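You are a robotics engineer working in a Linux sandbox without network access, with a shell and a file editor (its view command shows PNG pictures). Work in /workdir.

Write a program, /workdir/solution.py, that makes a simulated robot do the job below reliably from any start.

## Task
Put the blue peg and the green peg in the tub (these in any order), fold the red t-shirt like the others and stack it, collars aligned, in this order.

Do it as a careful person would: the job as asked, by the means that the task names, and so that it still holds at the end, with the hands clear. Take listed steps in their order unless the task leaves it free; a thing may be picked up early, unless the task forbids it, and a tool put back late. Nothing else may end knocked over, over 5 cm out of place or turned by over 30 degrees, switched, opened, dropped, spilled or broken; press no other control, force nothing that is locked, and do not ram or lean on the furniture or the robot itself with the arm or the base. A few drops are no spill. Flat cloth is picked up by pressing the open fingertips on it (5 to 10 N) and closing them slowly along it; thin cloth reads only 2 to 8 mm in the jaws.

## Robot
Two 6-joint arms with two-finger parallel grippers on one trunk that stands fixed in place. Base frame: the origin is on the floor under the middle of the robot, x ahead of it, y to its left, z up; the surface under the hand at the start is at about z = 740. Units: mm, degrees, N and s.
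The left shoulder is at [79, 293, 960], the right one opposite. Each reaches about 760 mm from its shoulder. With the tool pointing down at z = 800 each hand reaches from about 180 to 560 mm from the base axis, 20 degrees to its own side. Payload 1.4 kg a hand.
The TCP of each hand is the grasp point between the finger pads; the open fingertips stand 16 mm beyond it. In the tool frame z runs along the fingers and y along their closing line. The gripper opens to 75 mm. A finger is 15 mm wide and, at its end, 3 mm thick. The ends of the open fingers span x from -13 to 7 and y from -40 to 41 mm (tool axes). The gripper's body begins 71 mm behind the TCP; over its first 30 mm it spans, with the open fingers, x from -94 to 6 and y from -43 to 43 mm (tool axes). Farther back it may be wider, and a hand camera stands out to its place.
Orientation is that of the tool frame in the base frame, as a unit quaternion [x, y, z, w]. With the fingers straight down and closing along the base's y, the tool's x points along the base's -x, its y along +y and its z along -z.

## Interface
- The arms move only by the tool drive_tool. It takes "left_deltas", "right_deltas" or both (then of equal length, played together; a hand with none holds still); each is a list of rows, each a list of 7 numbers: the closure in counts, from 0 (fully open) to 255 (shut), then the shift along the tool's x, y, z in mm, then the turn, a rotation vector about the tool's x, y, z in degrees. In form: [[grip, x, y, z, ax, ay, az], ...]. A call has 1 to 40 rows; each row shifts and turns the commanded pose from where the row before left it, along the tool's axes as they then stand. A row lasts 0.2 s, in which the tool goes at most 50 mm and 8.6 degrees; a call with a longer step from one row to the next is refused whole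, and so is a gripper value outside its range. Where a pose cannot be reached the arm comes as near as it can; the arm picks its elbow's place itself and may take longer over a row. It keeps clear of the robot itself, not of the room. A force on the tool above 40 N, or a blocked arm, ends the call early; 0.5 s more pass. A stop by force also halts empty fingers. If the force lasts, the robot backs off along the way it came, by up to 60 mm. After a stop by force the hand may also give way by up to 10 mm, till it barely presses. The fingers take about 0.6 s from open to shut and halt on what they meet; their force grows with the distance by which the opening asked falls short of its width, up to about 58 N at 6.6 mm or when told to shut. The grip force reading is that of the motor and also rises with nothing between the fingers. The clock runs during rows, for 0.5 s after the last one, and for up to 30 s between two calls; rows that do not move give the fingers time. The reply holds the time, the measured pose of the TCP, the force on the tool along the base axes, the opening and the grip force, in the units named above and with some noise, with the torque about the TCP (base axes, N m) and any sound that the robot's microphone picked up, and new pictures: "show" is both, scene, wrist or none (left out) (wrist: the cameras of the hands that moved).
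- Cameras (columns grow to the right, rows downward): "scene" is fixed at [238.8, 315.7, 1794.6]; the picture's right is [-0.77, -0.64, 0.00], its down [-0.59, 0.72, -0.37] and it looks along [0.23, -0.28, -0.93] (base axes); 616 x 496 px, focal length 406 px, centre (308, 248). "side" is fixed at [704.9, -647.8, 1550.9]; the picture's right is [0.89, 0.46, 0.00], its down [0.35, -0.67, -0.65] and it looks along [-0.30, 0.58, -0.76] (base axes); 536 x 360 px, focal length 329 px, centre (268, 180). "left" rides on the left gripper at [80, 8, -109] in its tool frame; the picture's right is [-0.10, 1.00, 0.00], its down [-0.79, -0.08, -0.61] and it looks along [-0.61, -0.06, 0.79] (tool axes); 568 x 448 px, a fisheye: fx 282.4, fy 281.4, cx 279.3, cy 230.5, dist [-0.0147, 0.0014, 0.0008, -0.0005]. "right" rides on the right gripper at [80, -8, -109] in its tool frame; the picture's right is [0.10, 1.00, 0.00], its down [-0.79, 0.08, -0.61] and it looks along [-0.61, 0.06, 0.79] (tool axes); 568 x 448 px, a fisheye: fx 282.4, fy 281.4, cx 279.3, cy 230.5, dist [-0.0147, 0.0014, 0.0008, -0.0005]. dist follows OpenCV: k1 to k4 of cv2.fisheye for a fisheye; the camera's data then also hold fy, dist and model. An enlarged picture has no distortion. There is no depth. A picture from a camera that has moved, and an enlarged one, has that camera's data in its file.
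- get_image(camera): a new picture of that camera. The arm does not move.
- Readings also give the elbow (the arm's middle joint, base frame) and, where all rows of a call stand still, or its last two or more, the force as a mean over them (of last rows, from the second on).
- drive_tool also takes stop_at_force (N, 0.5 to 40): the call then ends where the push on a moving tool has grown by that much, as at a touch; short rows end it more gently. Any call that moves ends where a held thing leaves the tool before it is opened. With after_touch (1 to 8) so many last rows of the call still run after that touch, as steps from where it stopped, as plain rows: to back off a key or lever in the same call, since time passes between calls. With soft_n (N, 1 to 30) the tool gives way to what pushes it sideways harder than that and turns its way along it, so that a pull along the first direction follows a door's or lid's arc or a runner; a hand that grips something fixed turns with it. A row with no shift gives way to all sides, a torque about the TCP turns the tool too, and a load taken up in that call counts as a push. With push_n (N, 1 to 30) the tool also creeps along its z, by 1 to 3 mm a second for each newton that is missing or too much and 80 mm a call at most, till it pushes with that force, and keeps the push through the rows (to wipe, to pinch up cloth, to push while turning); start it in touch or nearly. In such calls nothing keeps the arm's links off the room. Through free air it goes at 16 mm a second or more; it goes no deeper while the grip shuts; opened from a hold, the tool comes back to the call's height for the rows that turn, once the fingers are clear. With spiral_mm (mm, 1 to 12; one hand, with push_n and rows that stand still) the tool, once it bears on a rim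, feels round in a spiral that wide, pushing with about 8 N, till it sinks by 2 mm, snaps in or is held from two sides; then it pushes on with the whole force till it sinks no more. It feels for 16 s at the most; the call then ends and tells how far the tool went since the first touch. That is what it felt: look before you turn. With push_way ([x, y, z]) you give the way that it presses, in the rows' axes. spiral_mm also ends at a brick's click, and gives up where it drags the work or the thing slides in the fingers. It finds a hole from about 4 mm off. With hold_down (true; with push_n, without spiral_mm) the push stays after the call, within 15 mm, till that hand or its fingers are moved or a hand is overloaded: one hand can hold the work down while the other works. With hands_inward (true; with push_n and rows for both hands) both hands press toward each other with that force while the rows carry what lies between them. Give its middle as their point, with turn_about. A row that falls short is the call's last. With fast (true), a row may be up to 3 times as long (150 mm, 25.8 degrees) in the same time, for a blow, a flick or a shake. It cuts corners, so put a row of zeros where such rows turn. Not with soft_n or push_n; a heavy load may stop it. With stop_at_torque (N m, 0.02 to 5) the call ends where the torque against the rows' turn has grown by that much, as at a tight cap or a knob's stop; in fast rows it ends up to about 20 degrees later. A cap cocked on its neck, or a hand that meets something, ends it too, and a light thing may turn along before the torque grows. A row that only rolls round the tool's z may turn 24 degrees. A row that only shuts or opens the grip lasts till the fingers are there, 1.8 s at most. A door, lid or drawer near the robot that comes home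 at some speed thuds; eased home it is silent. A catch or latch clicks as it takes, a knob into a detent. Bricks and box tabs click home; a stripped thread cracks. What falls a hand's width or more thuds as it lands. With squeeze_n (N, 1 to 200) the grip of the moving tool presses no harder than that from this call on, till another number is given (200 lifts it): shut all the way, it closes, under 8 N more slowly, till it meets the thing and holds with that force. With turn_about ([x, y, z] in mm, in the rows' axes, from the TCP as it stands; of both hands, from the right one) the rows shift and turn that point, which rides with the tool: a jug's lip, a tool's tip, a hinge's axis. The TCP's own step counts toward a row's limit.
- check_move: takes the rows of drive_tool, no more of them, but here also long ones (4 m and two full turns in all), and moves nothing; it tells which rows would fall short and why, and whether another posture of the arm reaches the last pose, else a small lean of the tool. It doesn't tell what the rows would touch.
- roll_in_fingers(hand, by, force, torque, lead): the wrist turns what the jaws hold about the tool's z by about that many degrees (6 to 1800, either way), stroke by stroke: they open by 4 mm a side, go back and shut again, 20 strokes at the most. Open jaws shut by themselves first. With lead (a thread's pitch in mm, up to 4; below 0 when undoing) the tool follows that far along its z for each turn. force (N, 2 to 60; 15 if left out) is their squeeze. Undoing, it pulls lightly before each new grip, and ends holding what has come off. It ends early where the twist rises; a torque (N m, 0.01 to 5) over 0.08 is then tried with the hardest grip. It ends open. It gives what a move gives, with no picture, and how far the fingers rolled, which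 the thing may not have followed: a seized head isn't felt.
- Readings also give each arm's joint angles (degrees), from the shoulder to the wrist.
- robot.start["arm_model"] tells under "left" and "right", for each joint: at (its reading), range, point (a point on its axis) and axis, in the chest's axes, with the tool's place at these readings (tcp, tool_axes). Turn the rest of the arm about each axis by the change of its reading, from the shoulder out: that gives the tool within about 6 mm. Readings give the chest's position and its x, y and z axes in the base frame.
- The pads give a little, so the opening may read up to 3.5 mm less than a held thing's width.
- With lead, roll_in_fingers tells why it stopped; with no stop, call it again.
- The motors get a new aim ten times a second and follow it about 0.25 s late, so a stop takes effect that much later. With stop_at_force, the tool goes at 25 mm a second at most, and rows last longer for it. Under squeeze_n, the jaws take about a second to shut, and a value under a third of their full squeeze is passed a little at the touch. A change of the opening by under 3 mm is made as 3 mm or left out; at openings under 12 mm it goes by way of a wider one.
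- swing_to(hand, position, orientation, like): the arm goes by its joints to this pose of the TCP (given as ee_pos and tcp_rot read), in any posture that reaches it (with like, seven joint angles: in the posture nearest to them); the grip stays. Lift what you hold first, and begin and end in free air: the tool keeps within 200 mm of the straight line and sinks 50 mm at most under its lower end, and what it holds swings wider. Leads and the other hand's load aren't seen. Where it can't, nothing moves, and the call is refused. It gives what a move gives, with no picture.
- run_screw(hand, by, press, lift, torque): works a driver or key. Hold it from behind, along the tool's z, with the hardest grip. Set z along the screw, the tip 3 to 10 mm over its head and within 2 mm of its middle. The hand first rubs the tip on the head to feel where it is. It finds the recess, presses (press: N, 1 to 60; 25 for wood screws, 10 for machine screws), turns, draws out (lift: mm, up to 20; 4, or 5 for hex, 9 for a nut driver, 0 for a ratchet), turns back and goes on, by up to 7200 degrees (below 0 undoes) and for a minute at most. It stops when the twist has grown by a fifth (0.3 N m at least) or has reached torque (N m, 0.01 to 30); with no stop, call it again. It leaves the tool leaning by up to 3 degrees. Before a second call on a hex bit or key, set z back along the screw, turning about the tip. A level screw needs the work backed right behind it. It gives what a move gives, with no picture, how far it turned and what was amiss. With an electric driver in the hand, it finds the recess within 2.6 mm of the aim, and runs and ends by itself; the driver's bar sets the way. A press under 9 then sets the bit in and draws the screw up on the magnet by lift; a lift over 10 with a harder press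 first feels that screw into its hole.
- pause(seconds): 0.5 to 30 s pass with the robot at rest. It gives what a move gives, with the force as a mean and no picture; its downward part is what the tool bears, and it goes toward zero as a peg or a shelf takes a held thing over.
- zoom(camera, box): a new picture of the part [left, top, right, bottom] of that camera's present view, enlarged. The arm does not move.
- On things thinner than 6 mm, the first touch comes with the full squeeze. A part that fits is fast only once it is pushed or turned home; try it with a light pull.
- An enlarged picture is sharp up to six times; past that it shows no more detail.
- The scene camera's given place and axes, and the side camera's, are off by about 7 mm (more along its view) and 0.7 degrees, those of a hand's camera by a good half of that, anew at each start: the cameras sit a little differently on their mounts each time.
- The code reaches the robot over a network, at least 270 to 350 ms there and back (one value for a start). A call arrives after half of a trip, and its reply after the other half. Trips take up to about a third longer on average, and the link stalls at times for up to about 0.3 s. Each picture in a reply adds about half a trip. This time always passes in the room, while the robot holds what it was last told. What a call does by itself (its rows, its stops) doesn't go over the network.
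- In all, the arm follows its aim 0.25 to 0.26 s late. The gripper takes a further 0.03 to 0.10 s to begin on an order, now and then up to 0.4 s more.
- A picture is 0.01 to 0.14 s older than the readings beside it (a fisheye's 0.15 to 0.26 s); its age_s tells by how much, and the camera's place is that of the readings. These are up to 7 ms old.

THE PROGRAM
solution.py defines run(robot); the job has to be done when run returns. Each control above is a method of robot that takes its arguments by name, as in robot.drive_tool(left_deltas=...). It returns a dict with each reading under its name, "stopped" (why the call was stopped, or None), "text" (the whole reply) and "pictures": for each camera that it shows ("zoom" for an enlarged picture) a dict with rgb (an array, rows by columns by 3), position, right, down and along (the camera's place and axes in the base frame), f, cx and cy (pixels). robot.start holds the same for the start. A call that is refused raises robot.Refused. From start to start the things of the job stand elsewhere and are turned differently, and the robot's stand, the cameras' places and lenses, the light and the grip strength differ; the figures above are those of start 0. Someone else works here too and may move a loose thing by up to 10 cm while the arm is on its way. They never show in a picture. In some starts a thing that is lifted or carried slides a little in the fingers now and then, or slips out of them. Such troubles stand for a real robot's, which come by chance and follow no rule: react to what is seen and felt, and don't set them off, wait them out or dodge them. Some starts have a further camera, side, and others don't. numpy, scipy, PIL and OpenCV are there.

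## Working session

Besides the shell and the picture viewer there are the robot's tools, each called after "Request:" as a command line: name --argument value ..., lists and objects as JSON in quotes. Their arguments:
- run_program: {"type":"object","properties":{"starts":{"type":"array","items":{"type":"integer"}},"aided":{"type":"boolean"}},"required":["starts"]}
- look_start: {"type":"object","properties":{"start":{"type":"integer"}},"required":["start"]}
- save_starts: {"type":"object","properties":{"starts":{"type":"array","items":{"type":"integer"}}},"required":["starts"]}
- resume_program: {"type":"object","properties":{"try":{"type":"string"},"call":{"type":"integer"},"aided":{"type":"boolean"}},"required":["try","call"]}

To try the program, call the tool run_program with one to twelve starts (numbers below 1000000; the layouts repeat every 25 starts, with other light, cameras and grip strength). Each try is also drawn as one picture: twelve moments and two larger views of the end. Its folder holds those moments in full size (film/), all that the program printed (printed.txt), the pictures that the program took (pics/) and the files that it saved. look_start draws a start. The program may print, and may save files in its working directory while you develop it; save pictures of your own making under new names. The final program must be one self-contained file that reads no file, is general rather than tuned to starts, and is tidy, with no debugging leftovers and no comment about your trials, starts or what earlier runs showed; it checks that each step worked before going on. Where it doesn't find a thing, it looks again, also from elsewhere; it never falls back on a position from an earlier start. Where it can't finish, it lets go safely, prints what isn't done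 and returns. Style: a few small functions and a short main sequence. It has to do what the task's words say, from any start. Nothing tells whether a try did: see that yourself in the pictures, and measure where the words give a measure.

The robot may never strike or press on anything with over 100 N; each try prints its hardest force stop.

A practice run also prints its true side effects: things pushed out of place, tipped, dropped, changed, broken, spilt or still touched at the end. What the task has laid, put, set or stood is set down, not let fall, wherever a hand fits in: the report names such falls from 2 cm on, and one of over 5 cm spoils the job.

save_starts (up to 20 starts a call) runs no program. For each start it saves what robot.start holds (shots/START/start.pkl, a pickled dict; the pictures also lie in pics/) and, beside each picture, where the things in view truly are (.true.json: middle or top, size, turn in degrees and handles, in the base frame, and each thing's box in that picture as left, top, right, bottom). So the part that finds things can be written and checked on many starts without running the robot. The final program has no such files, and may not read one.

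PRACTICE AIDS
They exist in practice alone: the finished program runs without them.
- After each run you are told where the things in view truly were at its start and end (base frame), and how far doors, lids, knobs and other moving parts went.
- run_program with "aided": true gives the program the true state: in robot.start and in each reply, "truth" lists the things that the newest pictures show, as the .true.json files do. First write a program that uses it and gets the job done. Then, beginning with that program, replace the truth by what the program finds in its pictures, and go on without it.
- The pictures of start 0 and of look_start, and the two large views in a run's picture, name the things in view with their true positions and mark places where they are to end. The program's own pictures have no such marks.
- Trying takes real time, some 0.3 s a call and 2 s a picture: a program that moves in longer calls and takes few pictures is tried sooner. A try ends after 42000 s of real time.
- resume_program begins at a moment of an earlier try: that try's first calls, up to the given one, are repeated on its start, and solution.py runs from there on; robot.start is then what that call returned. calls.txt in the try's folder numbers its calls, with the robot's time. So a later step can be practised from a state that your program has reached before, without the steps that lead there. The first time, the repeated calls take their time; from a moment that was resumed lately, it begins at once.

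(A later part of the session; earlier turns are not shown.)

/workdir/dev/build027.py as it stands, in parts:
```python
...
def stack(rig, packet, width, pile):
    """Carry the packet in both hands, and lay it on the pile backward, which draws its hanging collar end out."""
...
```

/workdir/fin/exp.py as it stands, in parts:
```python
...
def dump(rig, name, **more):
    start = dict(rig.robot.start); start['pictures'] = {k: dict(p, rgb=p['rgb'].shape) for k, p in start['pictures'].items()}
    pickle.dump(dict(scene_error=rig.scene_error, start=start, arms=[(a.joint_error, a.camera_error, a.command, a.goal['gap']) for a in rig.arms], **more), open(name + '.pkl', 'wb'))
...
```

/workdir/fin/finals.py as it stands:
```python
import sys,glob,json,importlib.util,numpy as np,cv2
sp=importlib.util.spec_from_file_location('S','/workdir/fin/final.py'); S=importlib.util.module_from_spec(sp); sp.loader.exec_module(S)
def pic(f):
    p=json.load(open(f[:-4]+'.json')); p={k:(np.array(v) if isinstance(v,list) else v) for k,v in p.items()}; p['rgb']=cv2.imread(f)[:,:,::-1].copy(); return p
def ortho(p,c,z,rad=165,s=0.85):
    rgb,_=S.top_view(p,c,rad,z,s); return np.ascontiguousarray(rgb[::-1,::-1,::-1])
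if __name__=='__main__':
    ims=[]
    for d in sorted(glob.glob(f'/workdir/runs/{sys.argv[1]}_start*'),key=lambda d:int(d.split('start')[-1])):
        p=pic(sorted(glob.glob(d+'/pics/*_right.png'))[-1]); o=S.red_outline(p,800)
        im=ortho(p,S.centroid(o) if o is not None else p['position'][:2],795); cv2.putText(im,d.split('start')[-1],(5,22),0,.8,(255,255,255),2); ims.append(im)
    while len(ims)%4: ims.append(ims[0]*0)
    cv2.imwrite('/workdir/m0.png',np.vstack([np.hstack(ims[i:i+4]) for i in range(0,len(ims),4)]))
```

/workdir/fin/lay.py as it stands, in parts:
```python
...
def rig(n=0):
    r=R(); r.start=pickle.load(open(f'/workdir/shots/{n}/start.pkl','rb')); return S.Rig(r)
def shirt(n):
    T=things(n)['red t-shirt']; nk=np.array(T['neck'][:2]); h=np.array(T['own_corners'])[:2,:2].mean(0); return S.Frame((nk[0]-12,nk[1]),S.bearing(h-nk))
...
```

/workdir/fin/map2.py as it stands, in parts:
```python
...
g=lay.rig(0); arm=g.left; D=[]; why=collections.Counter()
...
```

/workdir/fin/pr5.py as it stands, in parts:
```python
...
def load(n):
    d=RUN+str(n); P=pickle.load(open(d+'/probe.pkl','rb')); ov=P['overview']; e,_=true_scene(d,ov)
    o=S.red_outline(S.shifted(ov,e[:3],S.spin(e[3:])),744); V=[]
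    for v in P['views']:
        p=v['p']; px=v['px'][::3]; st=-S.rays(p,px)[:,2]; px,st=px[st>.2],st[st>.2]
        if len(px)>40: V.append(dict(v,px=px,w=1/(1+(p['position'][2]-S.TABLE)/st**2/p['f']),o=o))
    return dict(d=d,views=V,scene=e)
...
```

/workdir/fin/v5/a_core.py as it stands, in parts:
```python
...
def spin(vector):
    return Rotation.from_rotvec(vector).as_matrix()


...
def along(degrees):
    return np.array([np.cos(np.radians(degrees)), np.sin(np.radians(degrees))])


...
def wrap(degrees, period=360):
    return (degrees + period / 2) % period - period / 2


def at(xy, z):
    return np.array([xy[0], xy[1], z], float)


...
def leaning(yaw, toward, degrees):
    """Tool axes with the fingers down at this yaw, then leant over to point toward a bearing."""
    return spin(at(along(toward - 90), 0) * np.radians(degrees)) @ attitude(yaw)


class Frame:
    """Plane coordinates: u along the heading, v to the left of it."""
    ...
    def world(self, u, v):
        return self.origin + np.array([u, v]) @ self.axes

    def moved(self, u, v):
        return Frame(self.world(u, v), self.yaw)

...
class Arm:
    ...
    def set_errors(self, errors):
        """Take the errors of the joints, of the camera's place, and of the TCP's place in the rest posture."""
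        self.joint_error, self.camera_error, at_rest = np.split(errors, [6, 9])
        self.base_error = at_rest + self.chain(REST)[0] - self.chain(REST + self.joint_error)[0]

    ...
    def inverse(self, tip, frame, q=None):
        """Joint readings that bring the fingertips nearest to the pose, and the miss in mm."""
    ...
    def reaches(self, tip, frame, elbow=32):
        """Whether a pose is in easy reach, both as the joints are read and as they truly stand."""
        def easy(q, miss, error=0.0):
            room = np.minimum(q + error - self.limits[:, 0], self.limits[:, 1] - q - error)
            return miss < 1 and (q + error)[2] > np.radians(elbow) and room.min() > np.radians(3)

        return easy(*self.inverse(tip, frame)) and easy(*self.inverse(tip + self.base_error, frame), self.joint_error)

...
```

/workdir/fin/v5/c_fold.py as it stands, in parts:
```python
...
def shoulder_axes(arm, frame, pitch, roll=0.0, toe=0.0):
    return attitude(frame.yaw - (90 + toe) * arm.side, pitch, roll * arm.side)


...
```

View /workdir/m1.png

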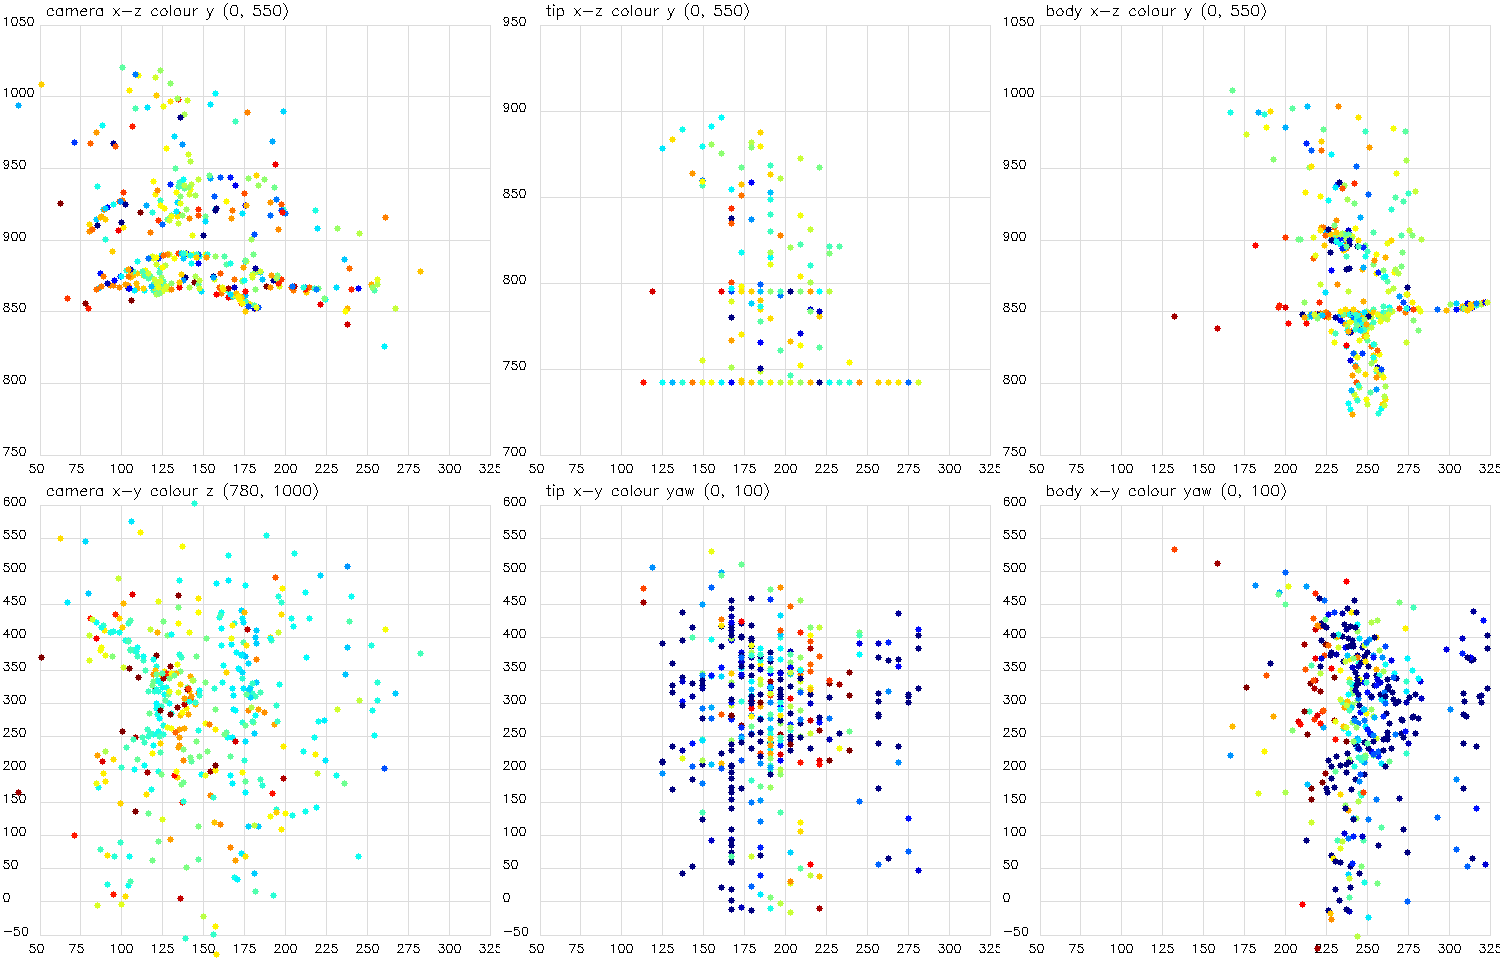

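View /workdir/m2.png

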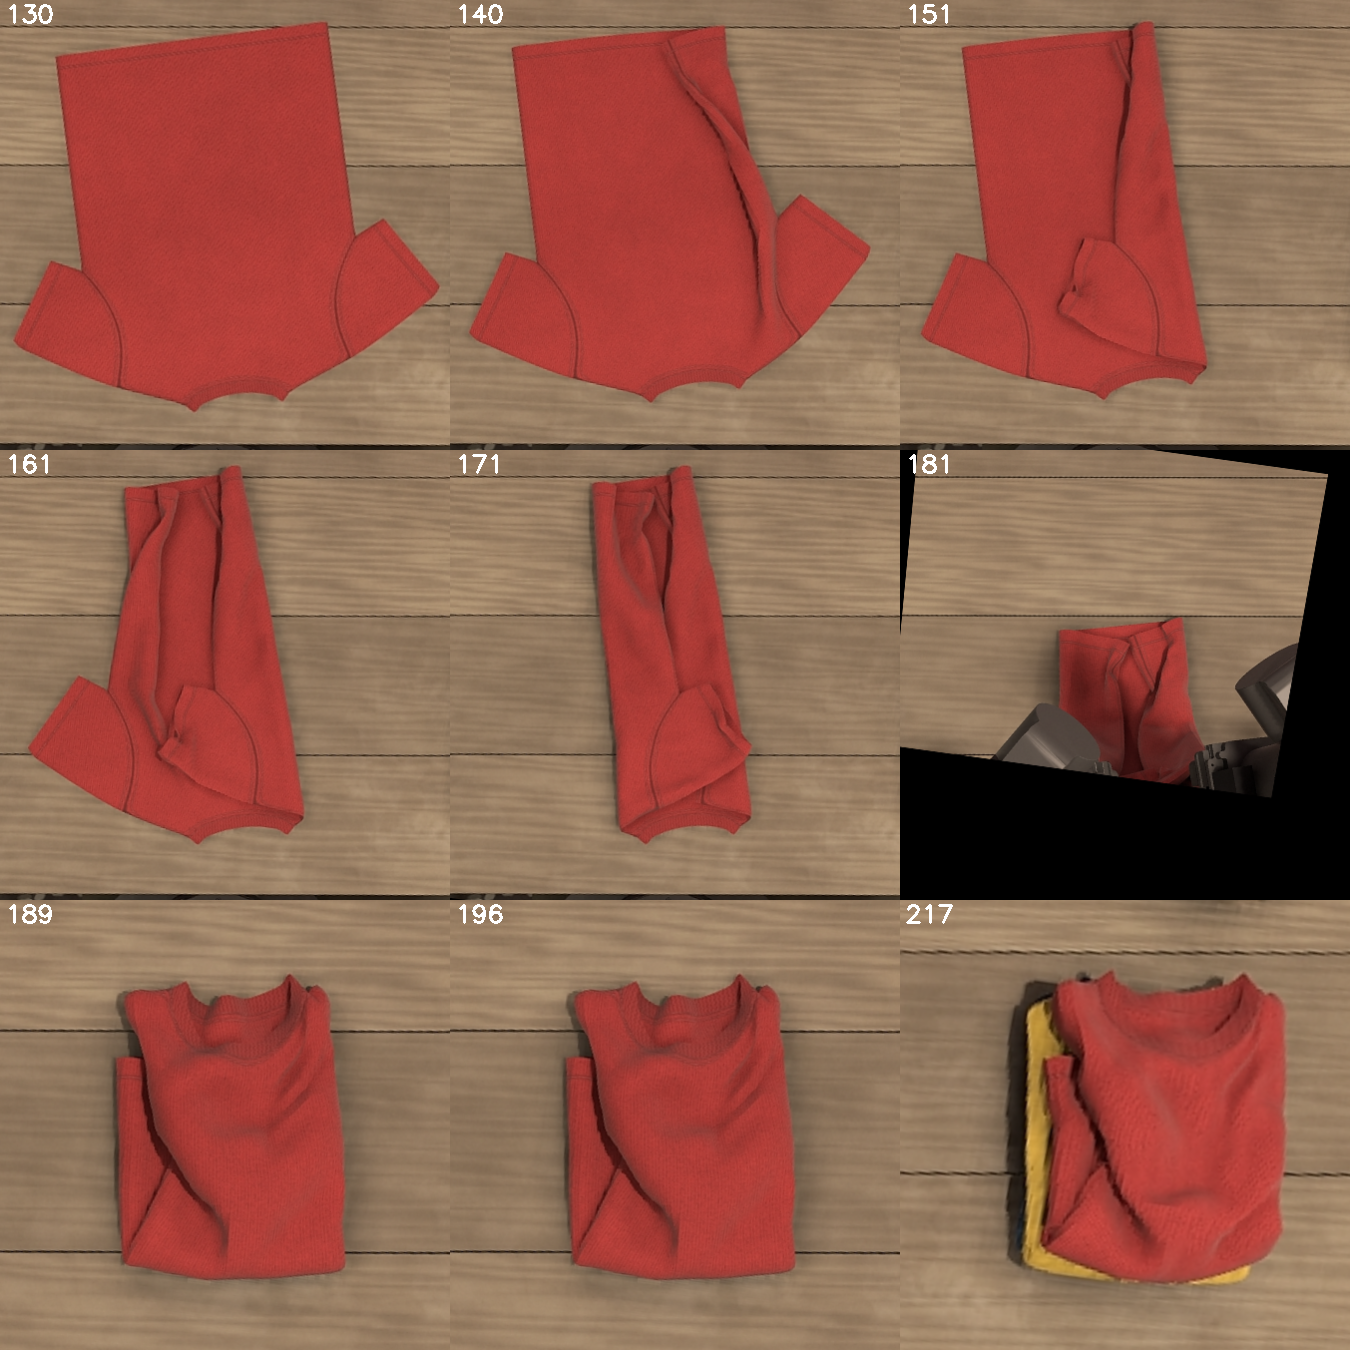

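```bash
cd /workdir/fin && cat packets.py; cat > map3.py <<'EOF'
from map2 import *
from scipy.optimize import least_squares
np.set_printoptions(precision=1,suppress=True,linewidth=200)
T=np.array([d[:3] for d in D],float); R=np.array([d[5] for d in D]); HIT=np.array([d[6] for d in D])
def clearance(x,T,R):
    px,pz0,pz1,py,cr,cz=x[:6]; B=x[6:].reshape(-1,4)
    P=T[:,None]+np.einsum('nij,kj->nki',R,B[:,:3]-S.FINGERTIP)
    def sd(q): return np.linalg.norm(np.maximum(q,0),axis=-1)+np.minimum(q.max(-1),0)
    plate=sd(np.stack([P[...,0]-px,P[...,1]-py,P[...,2]-pz1,pz0-P[...,2]],-1))
    col=sd(np.stack([np.linalg.norm(P[...,:2]-arm.base,axis=-1)-cr,P[...,2]-cz,pz1-P[...,2]],-1))
    return np.stack([plate,col],-1)-B[None,:,3:]
def res(x,x0):
    c=clearance(x,T,R).min((1,2)); return np.r_[np.where(HIT,c,np.minimum(c,0)),0.02*(x-x0)]
best=None; rng=np.random.default_rng(0)
for t in range(40):
    x0=np.r_[150,770,815,460,45,1000, 80,0,-109,25, 0,30,5,10, 0,-30,5,10, 0,35,-40,15, 0,-35,-40,15, -30,40,-85,15, -30,-40,-85,15, 0,0,-130,35].astype(float)
    s=least_squares(res,x0+rng.normal(size=len(x0))*(8 if t else 0),args=(x0,),loss='soft_l1',f_scale=2,max_nfev=60)
    if best is None or s.cost<best.cost: best=s
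x=best.x; print(best.cost,x[:6]); print(x[6:].reshape(-1,4)); c=clearance(x,T,R); m=c.min((1,2)); print(np.percentile(m[HIT],[0,2,10,50,90,98,100]),m[~HIT].min())
print(collections.Counter(divmod(int(k),2) for k in c.reshape(len(c),-1).argmin(1)[HIT]))
for d,k in zip(D,m):
    if d[6] and abs(k)>7: print(np.array(d[:5]),round(k,1))
pickle.dump(x,open('body.pkl','wb'))
EOF
time python3 map3.py; python3 packets.py 044; cp /workdir/m0.png /workdir/m1.png
```

```text
import sys,glob,numpy as np,cv2
from stages import *
ims=[]
for d in sorted(glob.glob(f'/workdir/runs/{sys.argv[1]}_start*'),key=lambda d:int(d.split('start')[-1])):
    try:
        strip,pk=stages(d); im=view(pk,S.squared(S.red_outline(pk,756),0)[0],756,rad=150,s=0.77)
    except Exception: continue
    cv2.putText(im,d.split('start')[-1],(5,22),0,.8,(255,255,255),2); ims.append(im)
while len(ims)%4: ims.append(ims[0]*0)
cv2.imwrite('/workdir/m0.png',np.vstack([np.hstack(ims[i:i+4]) for i in range(0,len(ims),4)]))
1120.754216454995 [ 157.4  762.3  855.3  427.7   51.2 1010.9]
[[  78.1    9.4 -123.4   24.6]
 [   4.3   26.2   13.9    6.7]
 [   8.9  -34.2   16.1    1.6]
 [  -2.    40.3  -49.5   15.6]
 [  -2.9  -41.9  -49.2   14.8]
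 [ -62.2   12.1  -70.1   48.1]
 [ -64.7  -11.3  -66.9   47.4]
 [  26.9  -16.6 -115.4   19.8]]
[-13.1  -8.3  -3.2  -0.1   4.1  10.6  13.5] -0.6595936797227537
Counter({(3, 0): 69, (0, 1): 66, (4, 0): 55, (1, 0): 50, (0, 0): 48, (2, 0): 36, (7, 0): 30, (6, 0): 15, (5, 0): 9, (7, 1): 3, (5, 1): 2, (3, 1): 2})
[149.  276.9 742.    0.   20.2] -10.4
[179.  255.  742.  -24.4   6.5] -7.8
[203.  268.8 742.  -16.9  -3.5] -13.1
[131.  361.1 883.4   0.   -0.1] -7.8
[227.  277.7 817.2 -24.4  -7.7] 8.1
[215.  232.2 810.4   0.   -5.4] 11.0
[197.  295.2 742.   14.6   1.9] -10.2
[233.  254.4 821.4   0.   -7.1] 10.5
[197.  306.4 860.9  -4.8   9.7] 11.5
[185.  364.8 795.   20.1  11.4] 8.6
[203.  344.9 742.   28.1  -1.3] -7.2
[179.  342.5 795.    0.    9.4] 7.2
[227.  245.  821.   -5.6  -6. ] 9.2
[215.  313.9 830.9   0.    2.6] 10.7
[209.  269.4 742.    0.   -2.9] -8.4
[203.  354.7 795.   10.6   1.5] 8.4
[203.  295.8 820.6  56.   -8. ] 10.5
[203.  284.1 742.    0.   -0.7] -12.3
[173.  353.5 770.1 -35.6  35.1] -8.2
[209.  337.4 839.5   0.   -0.7] 7.8
[179.  302.5 795.    0.   18.3] 11.5
[203.  378.8 765.9   4.9  -8.2] 12.7
[191.  323.1 742.    8.8   4.2] -9.7
[215.  300.2 800.    7.    4.8] 12.4
[179.  310.  742.    0.    7.7] -12.4
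[185.  275.2 795.    0.   15.3] 12.0
[197.  312.9 742.    0.    1.9] -8.5
[179.  299.9 795.    0.   16.7] 9.1
[197.  310.6 742.    0.    2.3] -8.1
[209.  248.8 822.6   0.    1.8] 10.3
[125.  194.4 877.9  27.2  -6.4] 13.5
real	1m17.065s
user	2m31.086s
sys	0m0.105s
```

View /workdir/m1.png

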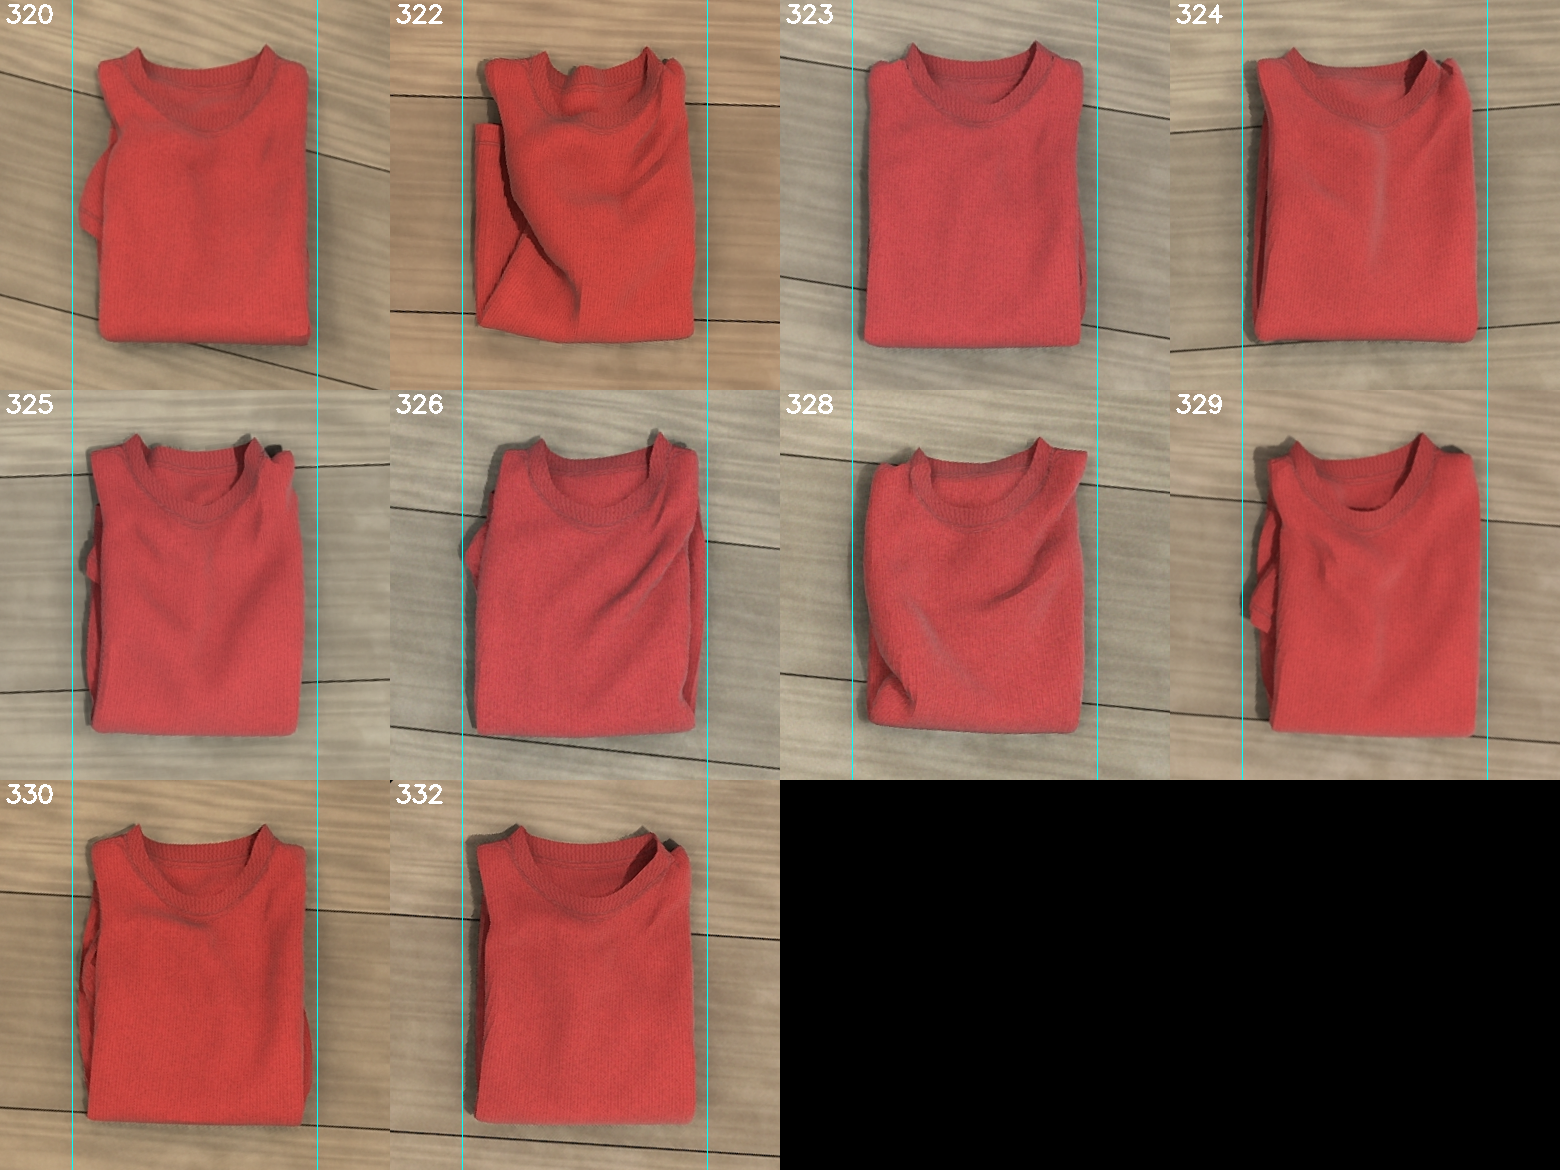

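```bash
cd /workdir/fin && python3 measure.py 039 | cut -c1-110; cat > map4.py <<'EOF'
from map2 import *
def cl(arm,tip,R,cam=np.array([79,0,-120.])):
    c=tip+R@(cam*[1,arm.side,1]-S.FINGERTIP); plate=np.linalg.norm(np.maximum(np.abs(c)-[157,428,855],0)); return np.array([plate-26,np.linalg.norm(c[:2]-arm.base)-60-26])
A={a.name:a for a in g.arms}
for name,y,o,tilt,z,rear,xs,text in pickle.load(open('/workdir/runs/037_start278/map.pkl','rb')):
    a=A[name]; m=re.search(r'\(row (\d+): ([^;]*);',text)
    if m and 'body' in m[2]:
        x=xs[int(m[1])-1]; R=S.spin(S.at(S.along(o),0)*np.radians(rear*a.side))@S.leaning(S.wrap(o+90,180),o+180,tilt)
        print(name[0],y,o,tilt,z,x,cl(a,np.array([x,y,z],float),R),end=' | ')
C=np.array([[cl(arm,np.array(d[:3]),d[5]).min(),d[0],d[6]] for d in D]); H=C[C[:,2]>0]
print('\nhits with tip x>222:',np.sort(H[H[:,1]>222,0]).round())
print('hits with tip x>205:',np.sort(H[H[:,1]>205,0]).round())
EOF
python3 map4.py
```

```text
305 pile [222. 179.] red [229. 180.] over rear/right/front/left [-7.  7. 15. -5.] yaw 1 L [82. 81. 80. 81. 80.
312 pile [220. 182.] red [233. 199.] over rear/right/front/left [ 1. 25. 11. -7.] yaw -1 L [73. 79. 82. 83. 80
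313 pile [223. 185.] red [230. 194.] over rear/right/front/left [-5.  1. 12.  8.] yaw 2 L [ 92.  88.  86.  99.
314 pile [224. 184.] red [234. 191.] over rear/right/front/left [2. 7. 9. 1.] yaw 2 L [82. 79. 79. 91. 83. 86.
315 pile [217. 181.] red [227. 193.] over rear/right/front/left [ 1. -3.  9. 15.] yaw 2 L [ 84.  93. 100. 104.
316 pile [215. 179.] red [230. 185.] over rear/right/front/left [ 4. -1. 11.  6.] yaw 0 L [87. 91. 95. 95. 95.
317 pile [214. 178.] red [235. 185.] over rear/right/front/left [11. -1. 10.  8.] yaw -2 L [83. 83. 85. 97. 89
318 pile [216. 176.] red [226. 193.] over rear/right/front/left [ 1.  0. 10. 16.] yaw 0 L [ 87.  94.  97.  99.
319 pile [215. 177.] red [232. 192.] over rear/right/front/left [-1. 19. 18. -4.] yaw 2 L [72. 79. 84. 82. 79.
320 no view
321 pile [217. 179.] red [231. 180.] over rear/right/front/left [ 0.  0. 13.  1.] yaw -1 L [84. 85. 83. 88. 87
331 pile [215. 179.] red [213. 195.] over rear/right/front/left [-6. 11.  4.  5.] yaw 6 L [64. 65. 93. 93. 81.
l -200 70 74 795 210 [ -3. 284.] | l -200 85 74 795 250 [ -0. 297.] | l -200 100 74 795 280 [ -4. 317.] | l -200 100 74 820 210 [  6. 302.] | l -200 115 74 795 305 [ -5. 345.] | l -200 115 74 820 260 [  6. 330.] | l -250 70 74 795 210 [ -3. 332.] | l -250 85 74 795 250 [ -0. 345.] | l -250 100 74 795 280 [ -4. 365.] | l -250 100 74 820 205 [  6. 350.] | l -250 115 74 795 305 [ -5. 394.] | l -250 115 74 820 255 [  6. 378.] | l -300 70 74 795 210 [ -3. 380.] | l -300 85 74 795 250 [ -0. 393.] | l -300 100 74 795 280 [ -4. 413.] | l -300 100 74 820 205 [  6. 400.] | l -300 115 74 795 305 [ -5. 442.] | l -300 115 74 820 250 [  6. 426.] | l -350 70 74 795 210 [ -3. 428.] | l -350 85 74 795 250 [ -0. 441.] | l -350 100 74 795 280 [ -4. 462.] | l -350 100 74 820 200 [  6. 449.] | l -350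 115 74 795 305 [ -5. 491.] | l -400 70 74 795 185 [-26. 472.] | l -400 85 74 795 250 [ -0. 490.] | l -400 100 74 795 280 [ -4. 511.] | l -400 100 74 820 205 [  6. 499.] | l -400 115 74 795 305 [ -5. 540.] | r -300 -135 50 795 295 [ 3. 21.] | r -300 -135 50 820 235 [ 44. -13.] | r -300 -135 30 795 225 [ 32. -24.] | r -300 -135 30 820 225 [73. -0.] | r -300 -120 50 795 285 [ 2. 30.] | r -300 -120 50 820 205 [44. -7.] | r -300 -120 30 795 220 [ 32. -25.] | r -300 -120 30 820 210 [73. -2.] | r -300 -105 50 795 215 [1. 9.] | r -300 -105 50 820 180 [44. 10.] | r -300 -105 30 795 190 [ 32. -28.] | r -300 -105 30 820 185 [73. -3.] | r -300 -90 50 795 245 [ 3. 63.] | r -380 -135 50 795 295 [ 3. 58.] | r -380 -135 50 820 215 [44. 38.] | r -380 -135 30 795 215 [32.  2.] | r -380 -135 30 820 200 [73. 27.] | r -380 -120 50 795 285 [ 3. 81.] | r -380 -120 50 820 195 [46. 62.] | r -380 -120 30 795 195 [32. 19.] | r -380 -120 30 820 185 [73. 41.] | r -380 -105 50 795 180 [16. 75.] | r -380 -105 30 795 180 [32. 42.] | 
hits with tip x>222: [-11.  -8.  -8.  -7.  -7.  -7.  -6.  -6.  -6.  -6.  -6.  -6.  -6.  -6.  -5.  -5.  -5.  -4.  -4.  -4.  -3.  -3.  -3.  -3.  -2.  -2.  -2.  -2.  -2.  -1.  -0.   0.   0.   0.   0.   1.   2.   4.   5.
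  17.  45.  54.  64.  65.  67.  82.]
hits with tip x>205: [-20. -19. -16. -11.  -8.  -8.  -8.  -8.  -7.  -7.  -7.  -7.  -6.  -6.  -6.  -6.  -6.  -6.  -6.  -6.  -6.  -6.  -5.  -5.  -5.  -5.  -5.  -5.  -5.  -4.  -4.  -4.  -3.  -3.  -3.  -3.  -3.  -2.  -2.
  -2.  -2.  -2.  -1.  -1.  -0.  -0.   0.   0.   0.   0.   0.   1.   2.   3.   4.   4.   4.   5.   7.   9.  13.  17.  18.  19.  19.  25.  25.  26.  27.  29.  30.  30.  34.  34.  35.  39.  44.  44.
  45.  48.  54.  57.  58.  59.  60.  64.  64.  65.  66.  67.  67.  69.  71.  82.]
```

```bash
cd /workdir/fin && cat > why2.py <<'EOF'
import numpy as np,lay,sys
from lay import S
np.set_printoptions(precision=1,suppress=True,linewidth=200)
g=lay.rig()
for seed in (119,121,124,114):
    rng=np.random.default_rng(seed); E={k:rng.normal(size=12)*S.ARM_SPREAD*np.r_[[1.2]*6,[1]*6] for k in S.SIDE}
    for a in g.arms: a.set_errors(E[a.name])
    s=lay.shirt(seed%25); print(seed,s.origin,s.yaw,[np.degrees(a.joint_error) for a in g.arms],[a.base_error for a in g.arms])
    if seed==114:
        for u in (395,370,345):
            pl=s.world(u,-115)
            for z,dx in ((800,0),(740,35),(770,35)):
                print(u,pl,z,dx,[(d,np.degrees(g.right.inverse(S.at(pl+[dx,0],z),S.leaning(0,0,d))[0])[2:4].round().tolist()) for d in range(10,56,2) if g.right.reaches(S.at(pl+[dx,0],z),S.leaning(0,0,d))][::4])
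        continue
    off=np.clip(abs(s.world(445,0)[1])-55,0,45); fr=S.Frame((S.COLLAR_X+abs(s.yaw)-off/3,s.origin[1]),s.yaw).moved(14+38,0)
    for a in g.arms:
        for u in (-10,10,30):
          tip=S.at(fr.world(u,(80+8)*a.side),1015)
          for pitch in (30,39,51):
            q,m=a.inverse(tip,S.shoulder_axes(a,fr,pitch)); print('  ',a.name,u,tip,pitch,np.degrees(q),round(m,1),a.reaches(tip,S.shoulder_axes(a,fr,pitch),24))
EOF
python3 why2.py
```

```text
119 [193. -96.] 8.064877068201122 [array([-0.6,  1.3, -0.8, -0.7,  0.4,  0.6]), array([-0.6, -0.2, -1.3, -2.5,  0.1, -1.8])] [array([-9.8, -3.6,  4. ]), array([-14.7,   4.8,  -5. ])]
   left -10 [ 244.3   -3.  1015. ] 30 [ 53.5   0.   95.7  57.7  75.6 -26.2] 0.0 True
   left -10 [ 244.3   -3.  1015. ] 39 [ 50.8  -7.3 106.3  46.6  70.3 -26.2] 0.0 True
   left -10 [ 244.3   -3.  1015. ] 51 [ 46.9 -15.9 120.   31.1  62.7 -24.8] 0.0 True
   left 10 [ 264.1   -0.2 1015. ] 30 [ 50.4   2.5  93.1  58.6  74.2 -29.1] 0.0 True
   left 10 [ 264.1   -0.2 1015. ] 39 [ 47.5  -4.7 103.8  47.6  68.5 -29.1] 0.0 True
   left 10 [ 264.1   -0.2 1015. ] 51 [ 43.5 -13.  117.4  31.9  60.3 -27.6] 0.0 True
   left 30 [ 283.9    2.6 1015. ] 30 [ 47.4   5.1  90.1  59.7  72.9 -31.9] 0.0 True
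   left 30 [ 283.9    2.6 1015. ] 39 [ 44.5  -1.9 100.9  48.7  66.8 -31.9] 0.0 True
   left 30 [ 283.9    2.6 1015. ] 51 [ 40.3  -9.8 114.6  33.   58.2 -30.3] 0.0 True
   right -10 [ 269.  -177.2 1015. ] 30 [ 16.4  -6.8 100.3  86.1  60.2 -79.3] 0.1 False
   right -10 [ 269.  -177.2 1015. ] 39 [  9.9  -6.7 102.6  87.2  50.9 -86.7] 0.0 False
   right -10 [ 269.  -177.2 1015. ] 51 [  1.8  -4.4 105.3  88.   39.4 -99. ] 18.3 False
   right 10 [ 288.8 -174.4 1015. ] 30 [ 15.8  -2.5  96.4  86.1  60.2 -80. ] 0.1 False
   right 10 [ 288.8 -174.4 1015. ] 39 [  9.8  -2.4  98.7  86.9  50.9 -86.8] 0.0 False
   right 10 [ 288.8 -174.4 1015. ] 51 [  2.4  -0.2 101.3  88.   39.3 -98.2] 13.9 False
   right 30 [ 308.6 -171.6 1015. ] 30 [ 15.3   1.9  92.   86.3  60.1 -80.6] 0.1 False
   right 30 [ 308.6 -171.6 1015. ] 39 [  9.7   1.9  94.4  86.9  50.9 -86.9] 0.0 False
   right 30 [ 308.6 -171.6 1015. ] 51 [  2.8   3.9  97.   88.   39.3 -97.5] 11.8 False
121 [192. 127.] 2.569662818181947 [array([-0.2, -0.4,  0.2, -3.2,  3.5,  1.4]), array([-1.1, -0.6,  0.7, -2.8, -5.3, -0.2])] [array([-13.4, -11.6,   2.6]), array([-10.7, -13.1,  -1.2])]
   left -10 [ 232.6  216.8 1015. ] 30 [  6.  -18.9 109.8  87.7  56.8 -81.8] 0.0 False
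   left -10 [ 232.6  216.8 1015. ] 39 [ -2.6 -18.4 111.8  88.   47.5 -91.7] 11.9 False
   left -10 [ 232.6  216.8 1015. ] 51 [ -12.9  -14.8  113.8   88.    36.7 -107.9] 47.6 False
   left 10 [ 252.6  217.7 1015. ] 30 [  5.2 -14.6 106.8  86.8  56.8 -82.7] 0.0 False
   left 10 [ 252.6  217.7 1015. ] 39 [ -2.6 -14.1 108.9  88.   47.5 -91.7] 4.4 False
   left 10 [ 252.6  217.7 1015. ] 51 [ -11.9  -10.8  111.    88.    36.4 -106.3] 35.4 False
   left 30 [ 272.5  218.6 1015. ] 30 [  4.5 -10.2 103.5  86.2  56.7 -83.5] 0.0 False
   left 30 [ 272.5  218.6 1015. ] 39 [ -2.6  -9.8 105.5  87.8  47.5 -91.7] 0.1 False
   left 30 [ 272.5  218.6 1015. ] 51 [ -11.1   -6.8  107.8   88.    36.3 -105.1] 26.1 False
   right -10 [ 240.5   41.  1015. ] 30 [ 58.4  13.4  80.   64.2  78.5 -31.3] 0.1 True
   right -10 [ 240.5   41.  1015. ] 39 [ 55.7   6.   92.   52.2  72.5 -31. ] 0.1 True
   right -10 [ 240.5   41.  1015. ] 51 [ 51.9  -2.  106.7  35.5  64.1 -29.1] 0.1 True
   right 10 [ 260.5   41.9 1015. ] 30 [ 55.9  16.4  76.1  65.8  77.5 -33.7] 0.1 True
   right 10 [ 260.5   41.9 1015. ] 39 [ 53.1   9.1  88.3  53.7  71.2 -33.4] 0.0 True
   right 10 [ 260.5   41.9 1015. ] 51 [ 49.3   1.2 103.3  36.9  62.4 -31.5] 0.0 True
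   right 30 [ 280.4   42.8 1015. ] 30 [ 53.5  19.7  71.6  67.7  76.5 -36. ] 0.0 True
   right 30 [ 280.4   42.8 1015. ] 39 [ 50.7  12.4  84.3  55.4  69.9 -35.7] 0.0 True
   right 30 [ 280.4   42.8 1015. ] 51 [ 46.8   4.6  99.5  38.5  60.8 -33.7] 0.0 True
124 [205. 104.] -0.5933758110961068 [array([-0.2, -0.4, -1.1, -3.6,  1.9,  1.5]), array([-1.4,  0.1,  1. , -0.3, -1.9,  2.3])] [array([-17. ,  -8.8,  -3.6]), array([ 3.2, -1.1,  4.3])]
   left -10 [ 235.7  191.6 1015. ] 30 [ 13.8 -16.3 108.   86.   58.9 -76.6] 0.0 False
   left -10 [ 235.7  191.6 1015. ] 39 [  5.8 -16.8 110.7  87.1  49.2 -85. ] 0.0 False
   left -10 [ 235.7  191.6 1015. ] 51 [ -4.  -14.7 113.8  88.   37.3 -99.1] 19.9 False
   left 10 [ 255.7  191.4 1015. ] 30 [ 12.6 -12.  104.8  85.5  58.7 -77.9] 0.0 False
   left 10 [ 255.7  191.4 1015. ] 39 [  5.4 -12.4 107.5  86.3  49.2 -85.6] 0.0 False
   left 10 [ 255.7  191.4 1015. ] 51 [ -3.6 -10.5 110.7  88.   37.3 -98.4] 11.6 False
   left 30 [ 275.7  191.1 1015. ] 30 [ 11.6  -7.7 101.3  85.2  58.6 -79. ] 0.0 False
   left 30 [ 275.7  191.1 1015. ] 39 [  5.   -8.1 104.   85.7  49.2 -86.1] 0.0 False
   left 30 [ 275.7  191.1 1015. ] 51 [ -3.2  -6.3 107.2  88.   37.2 -97.8] 5.6 False
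   right -10 [ 233.9   15.6 1015. ] 30 [ 58.6   2.4  92.8  58.   76.4 -30.9] 0.1 True
   right -10 [ 233.9   15.6 1015. ] 39 [ 55.7  -4.8 103.3  47.2  70.6 -30.9] 0.1 True
   right -10 [ 233.9   15.6 1015. ] 51 [ 51.5 -13.  116.7  31.8  62.4 -29.5] 0.1 True
   right 10 [ 253.9   15.4 1015. ] 30 [ 55.6   5.   89.9  59.1  75.1 -33.7] 0.1 True
   right 10 [ 253.9   15.4 1015. ] 39 [ 52.6  -1.9 100.4  48.3  68.9 -33.7] 0.0 True
   right 10 [ 253.9   15.4 1015. ] 51 [ 48.3  -9.8 113.9  32.8  60.2 -32.2] 0.0 True
   right 30 [ 273.9   15.2 1015. ] 30 [ 52.8   7.9  86.5  60.3  73.9 -36.3] 0.0 True
   right 30 [ 273.9   15.2 1015. ] 39 [ 49.7   1.1  97.2  49.5  67.4 -36.4] 0.0 True
   right 30 [ 273.9   15.2 1015. ] 51 [ 45.4  -6.5 110.8  34.   58.3 -34.8] 0.0 True
114 [199. 105.] 10.493882275732776 [array([-0.6,  0.2, -0.9,  2.6,  2.9,  0.5]), array([ 0.6,  0.3, -0.8, -5.4, -2.4, -1.4])] [array([  5.7, -12.2,  -4.4]), array([-23.4,  -6.7,   1.8])]
395 [608.3  63.9] 800 0 [(54, [32.0, 29.0])]
395 [608.3  63.9] 740 35 []
395 [608.3  63.9] 770 35 []
370 [583.8  59.3] 800 0 [(48, [36.0, 36.0])]
370 [583.8  59.3] 740 35 []
370 [583.8  59.3] 770 35 []
345 [559.2  54.8] 800 0 [(42, [37.0, 43.0]), (50, [58.0, 23.0])]
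345 [559.2  54.8] 740 35 [(48, [33.0, 30.0])]
345 [559.2  54.8] 770 35 [(48, [32.0, 34.0])]
```

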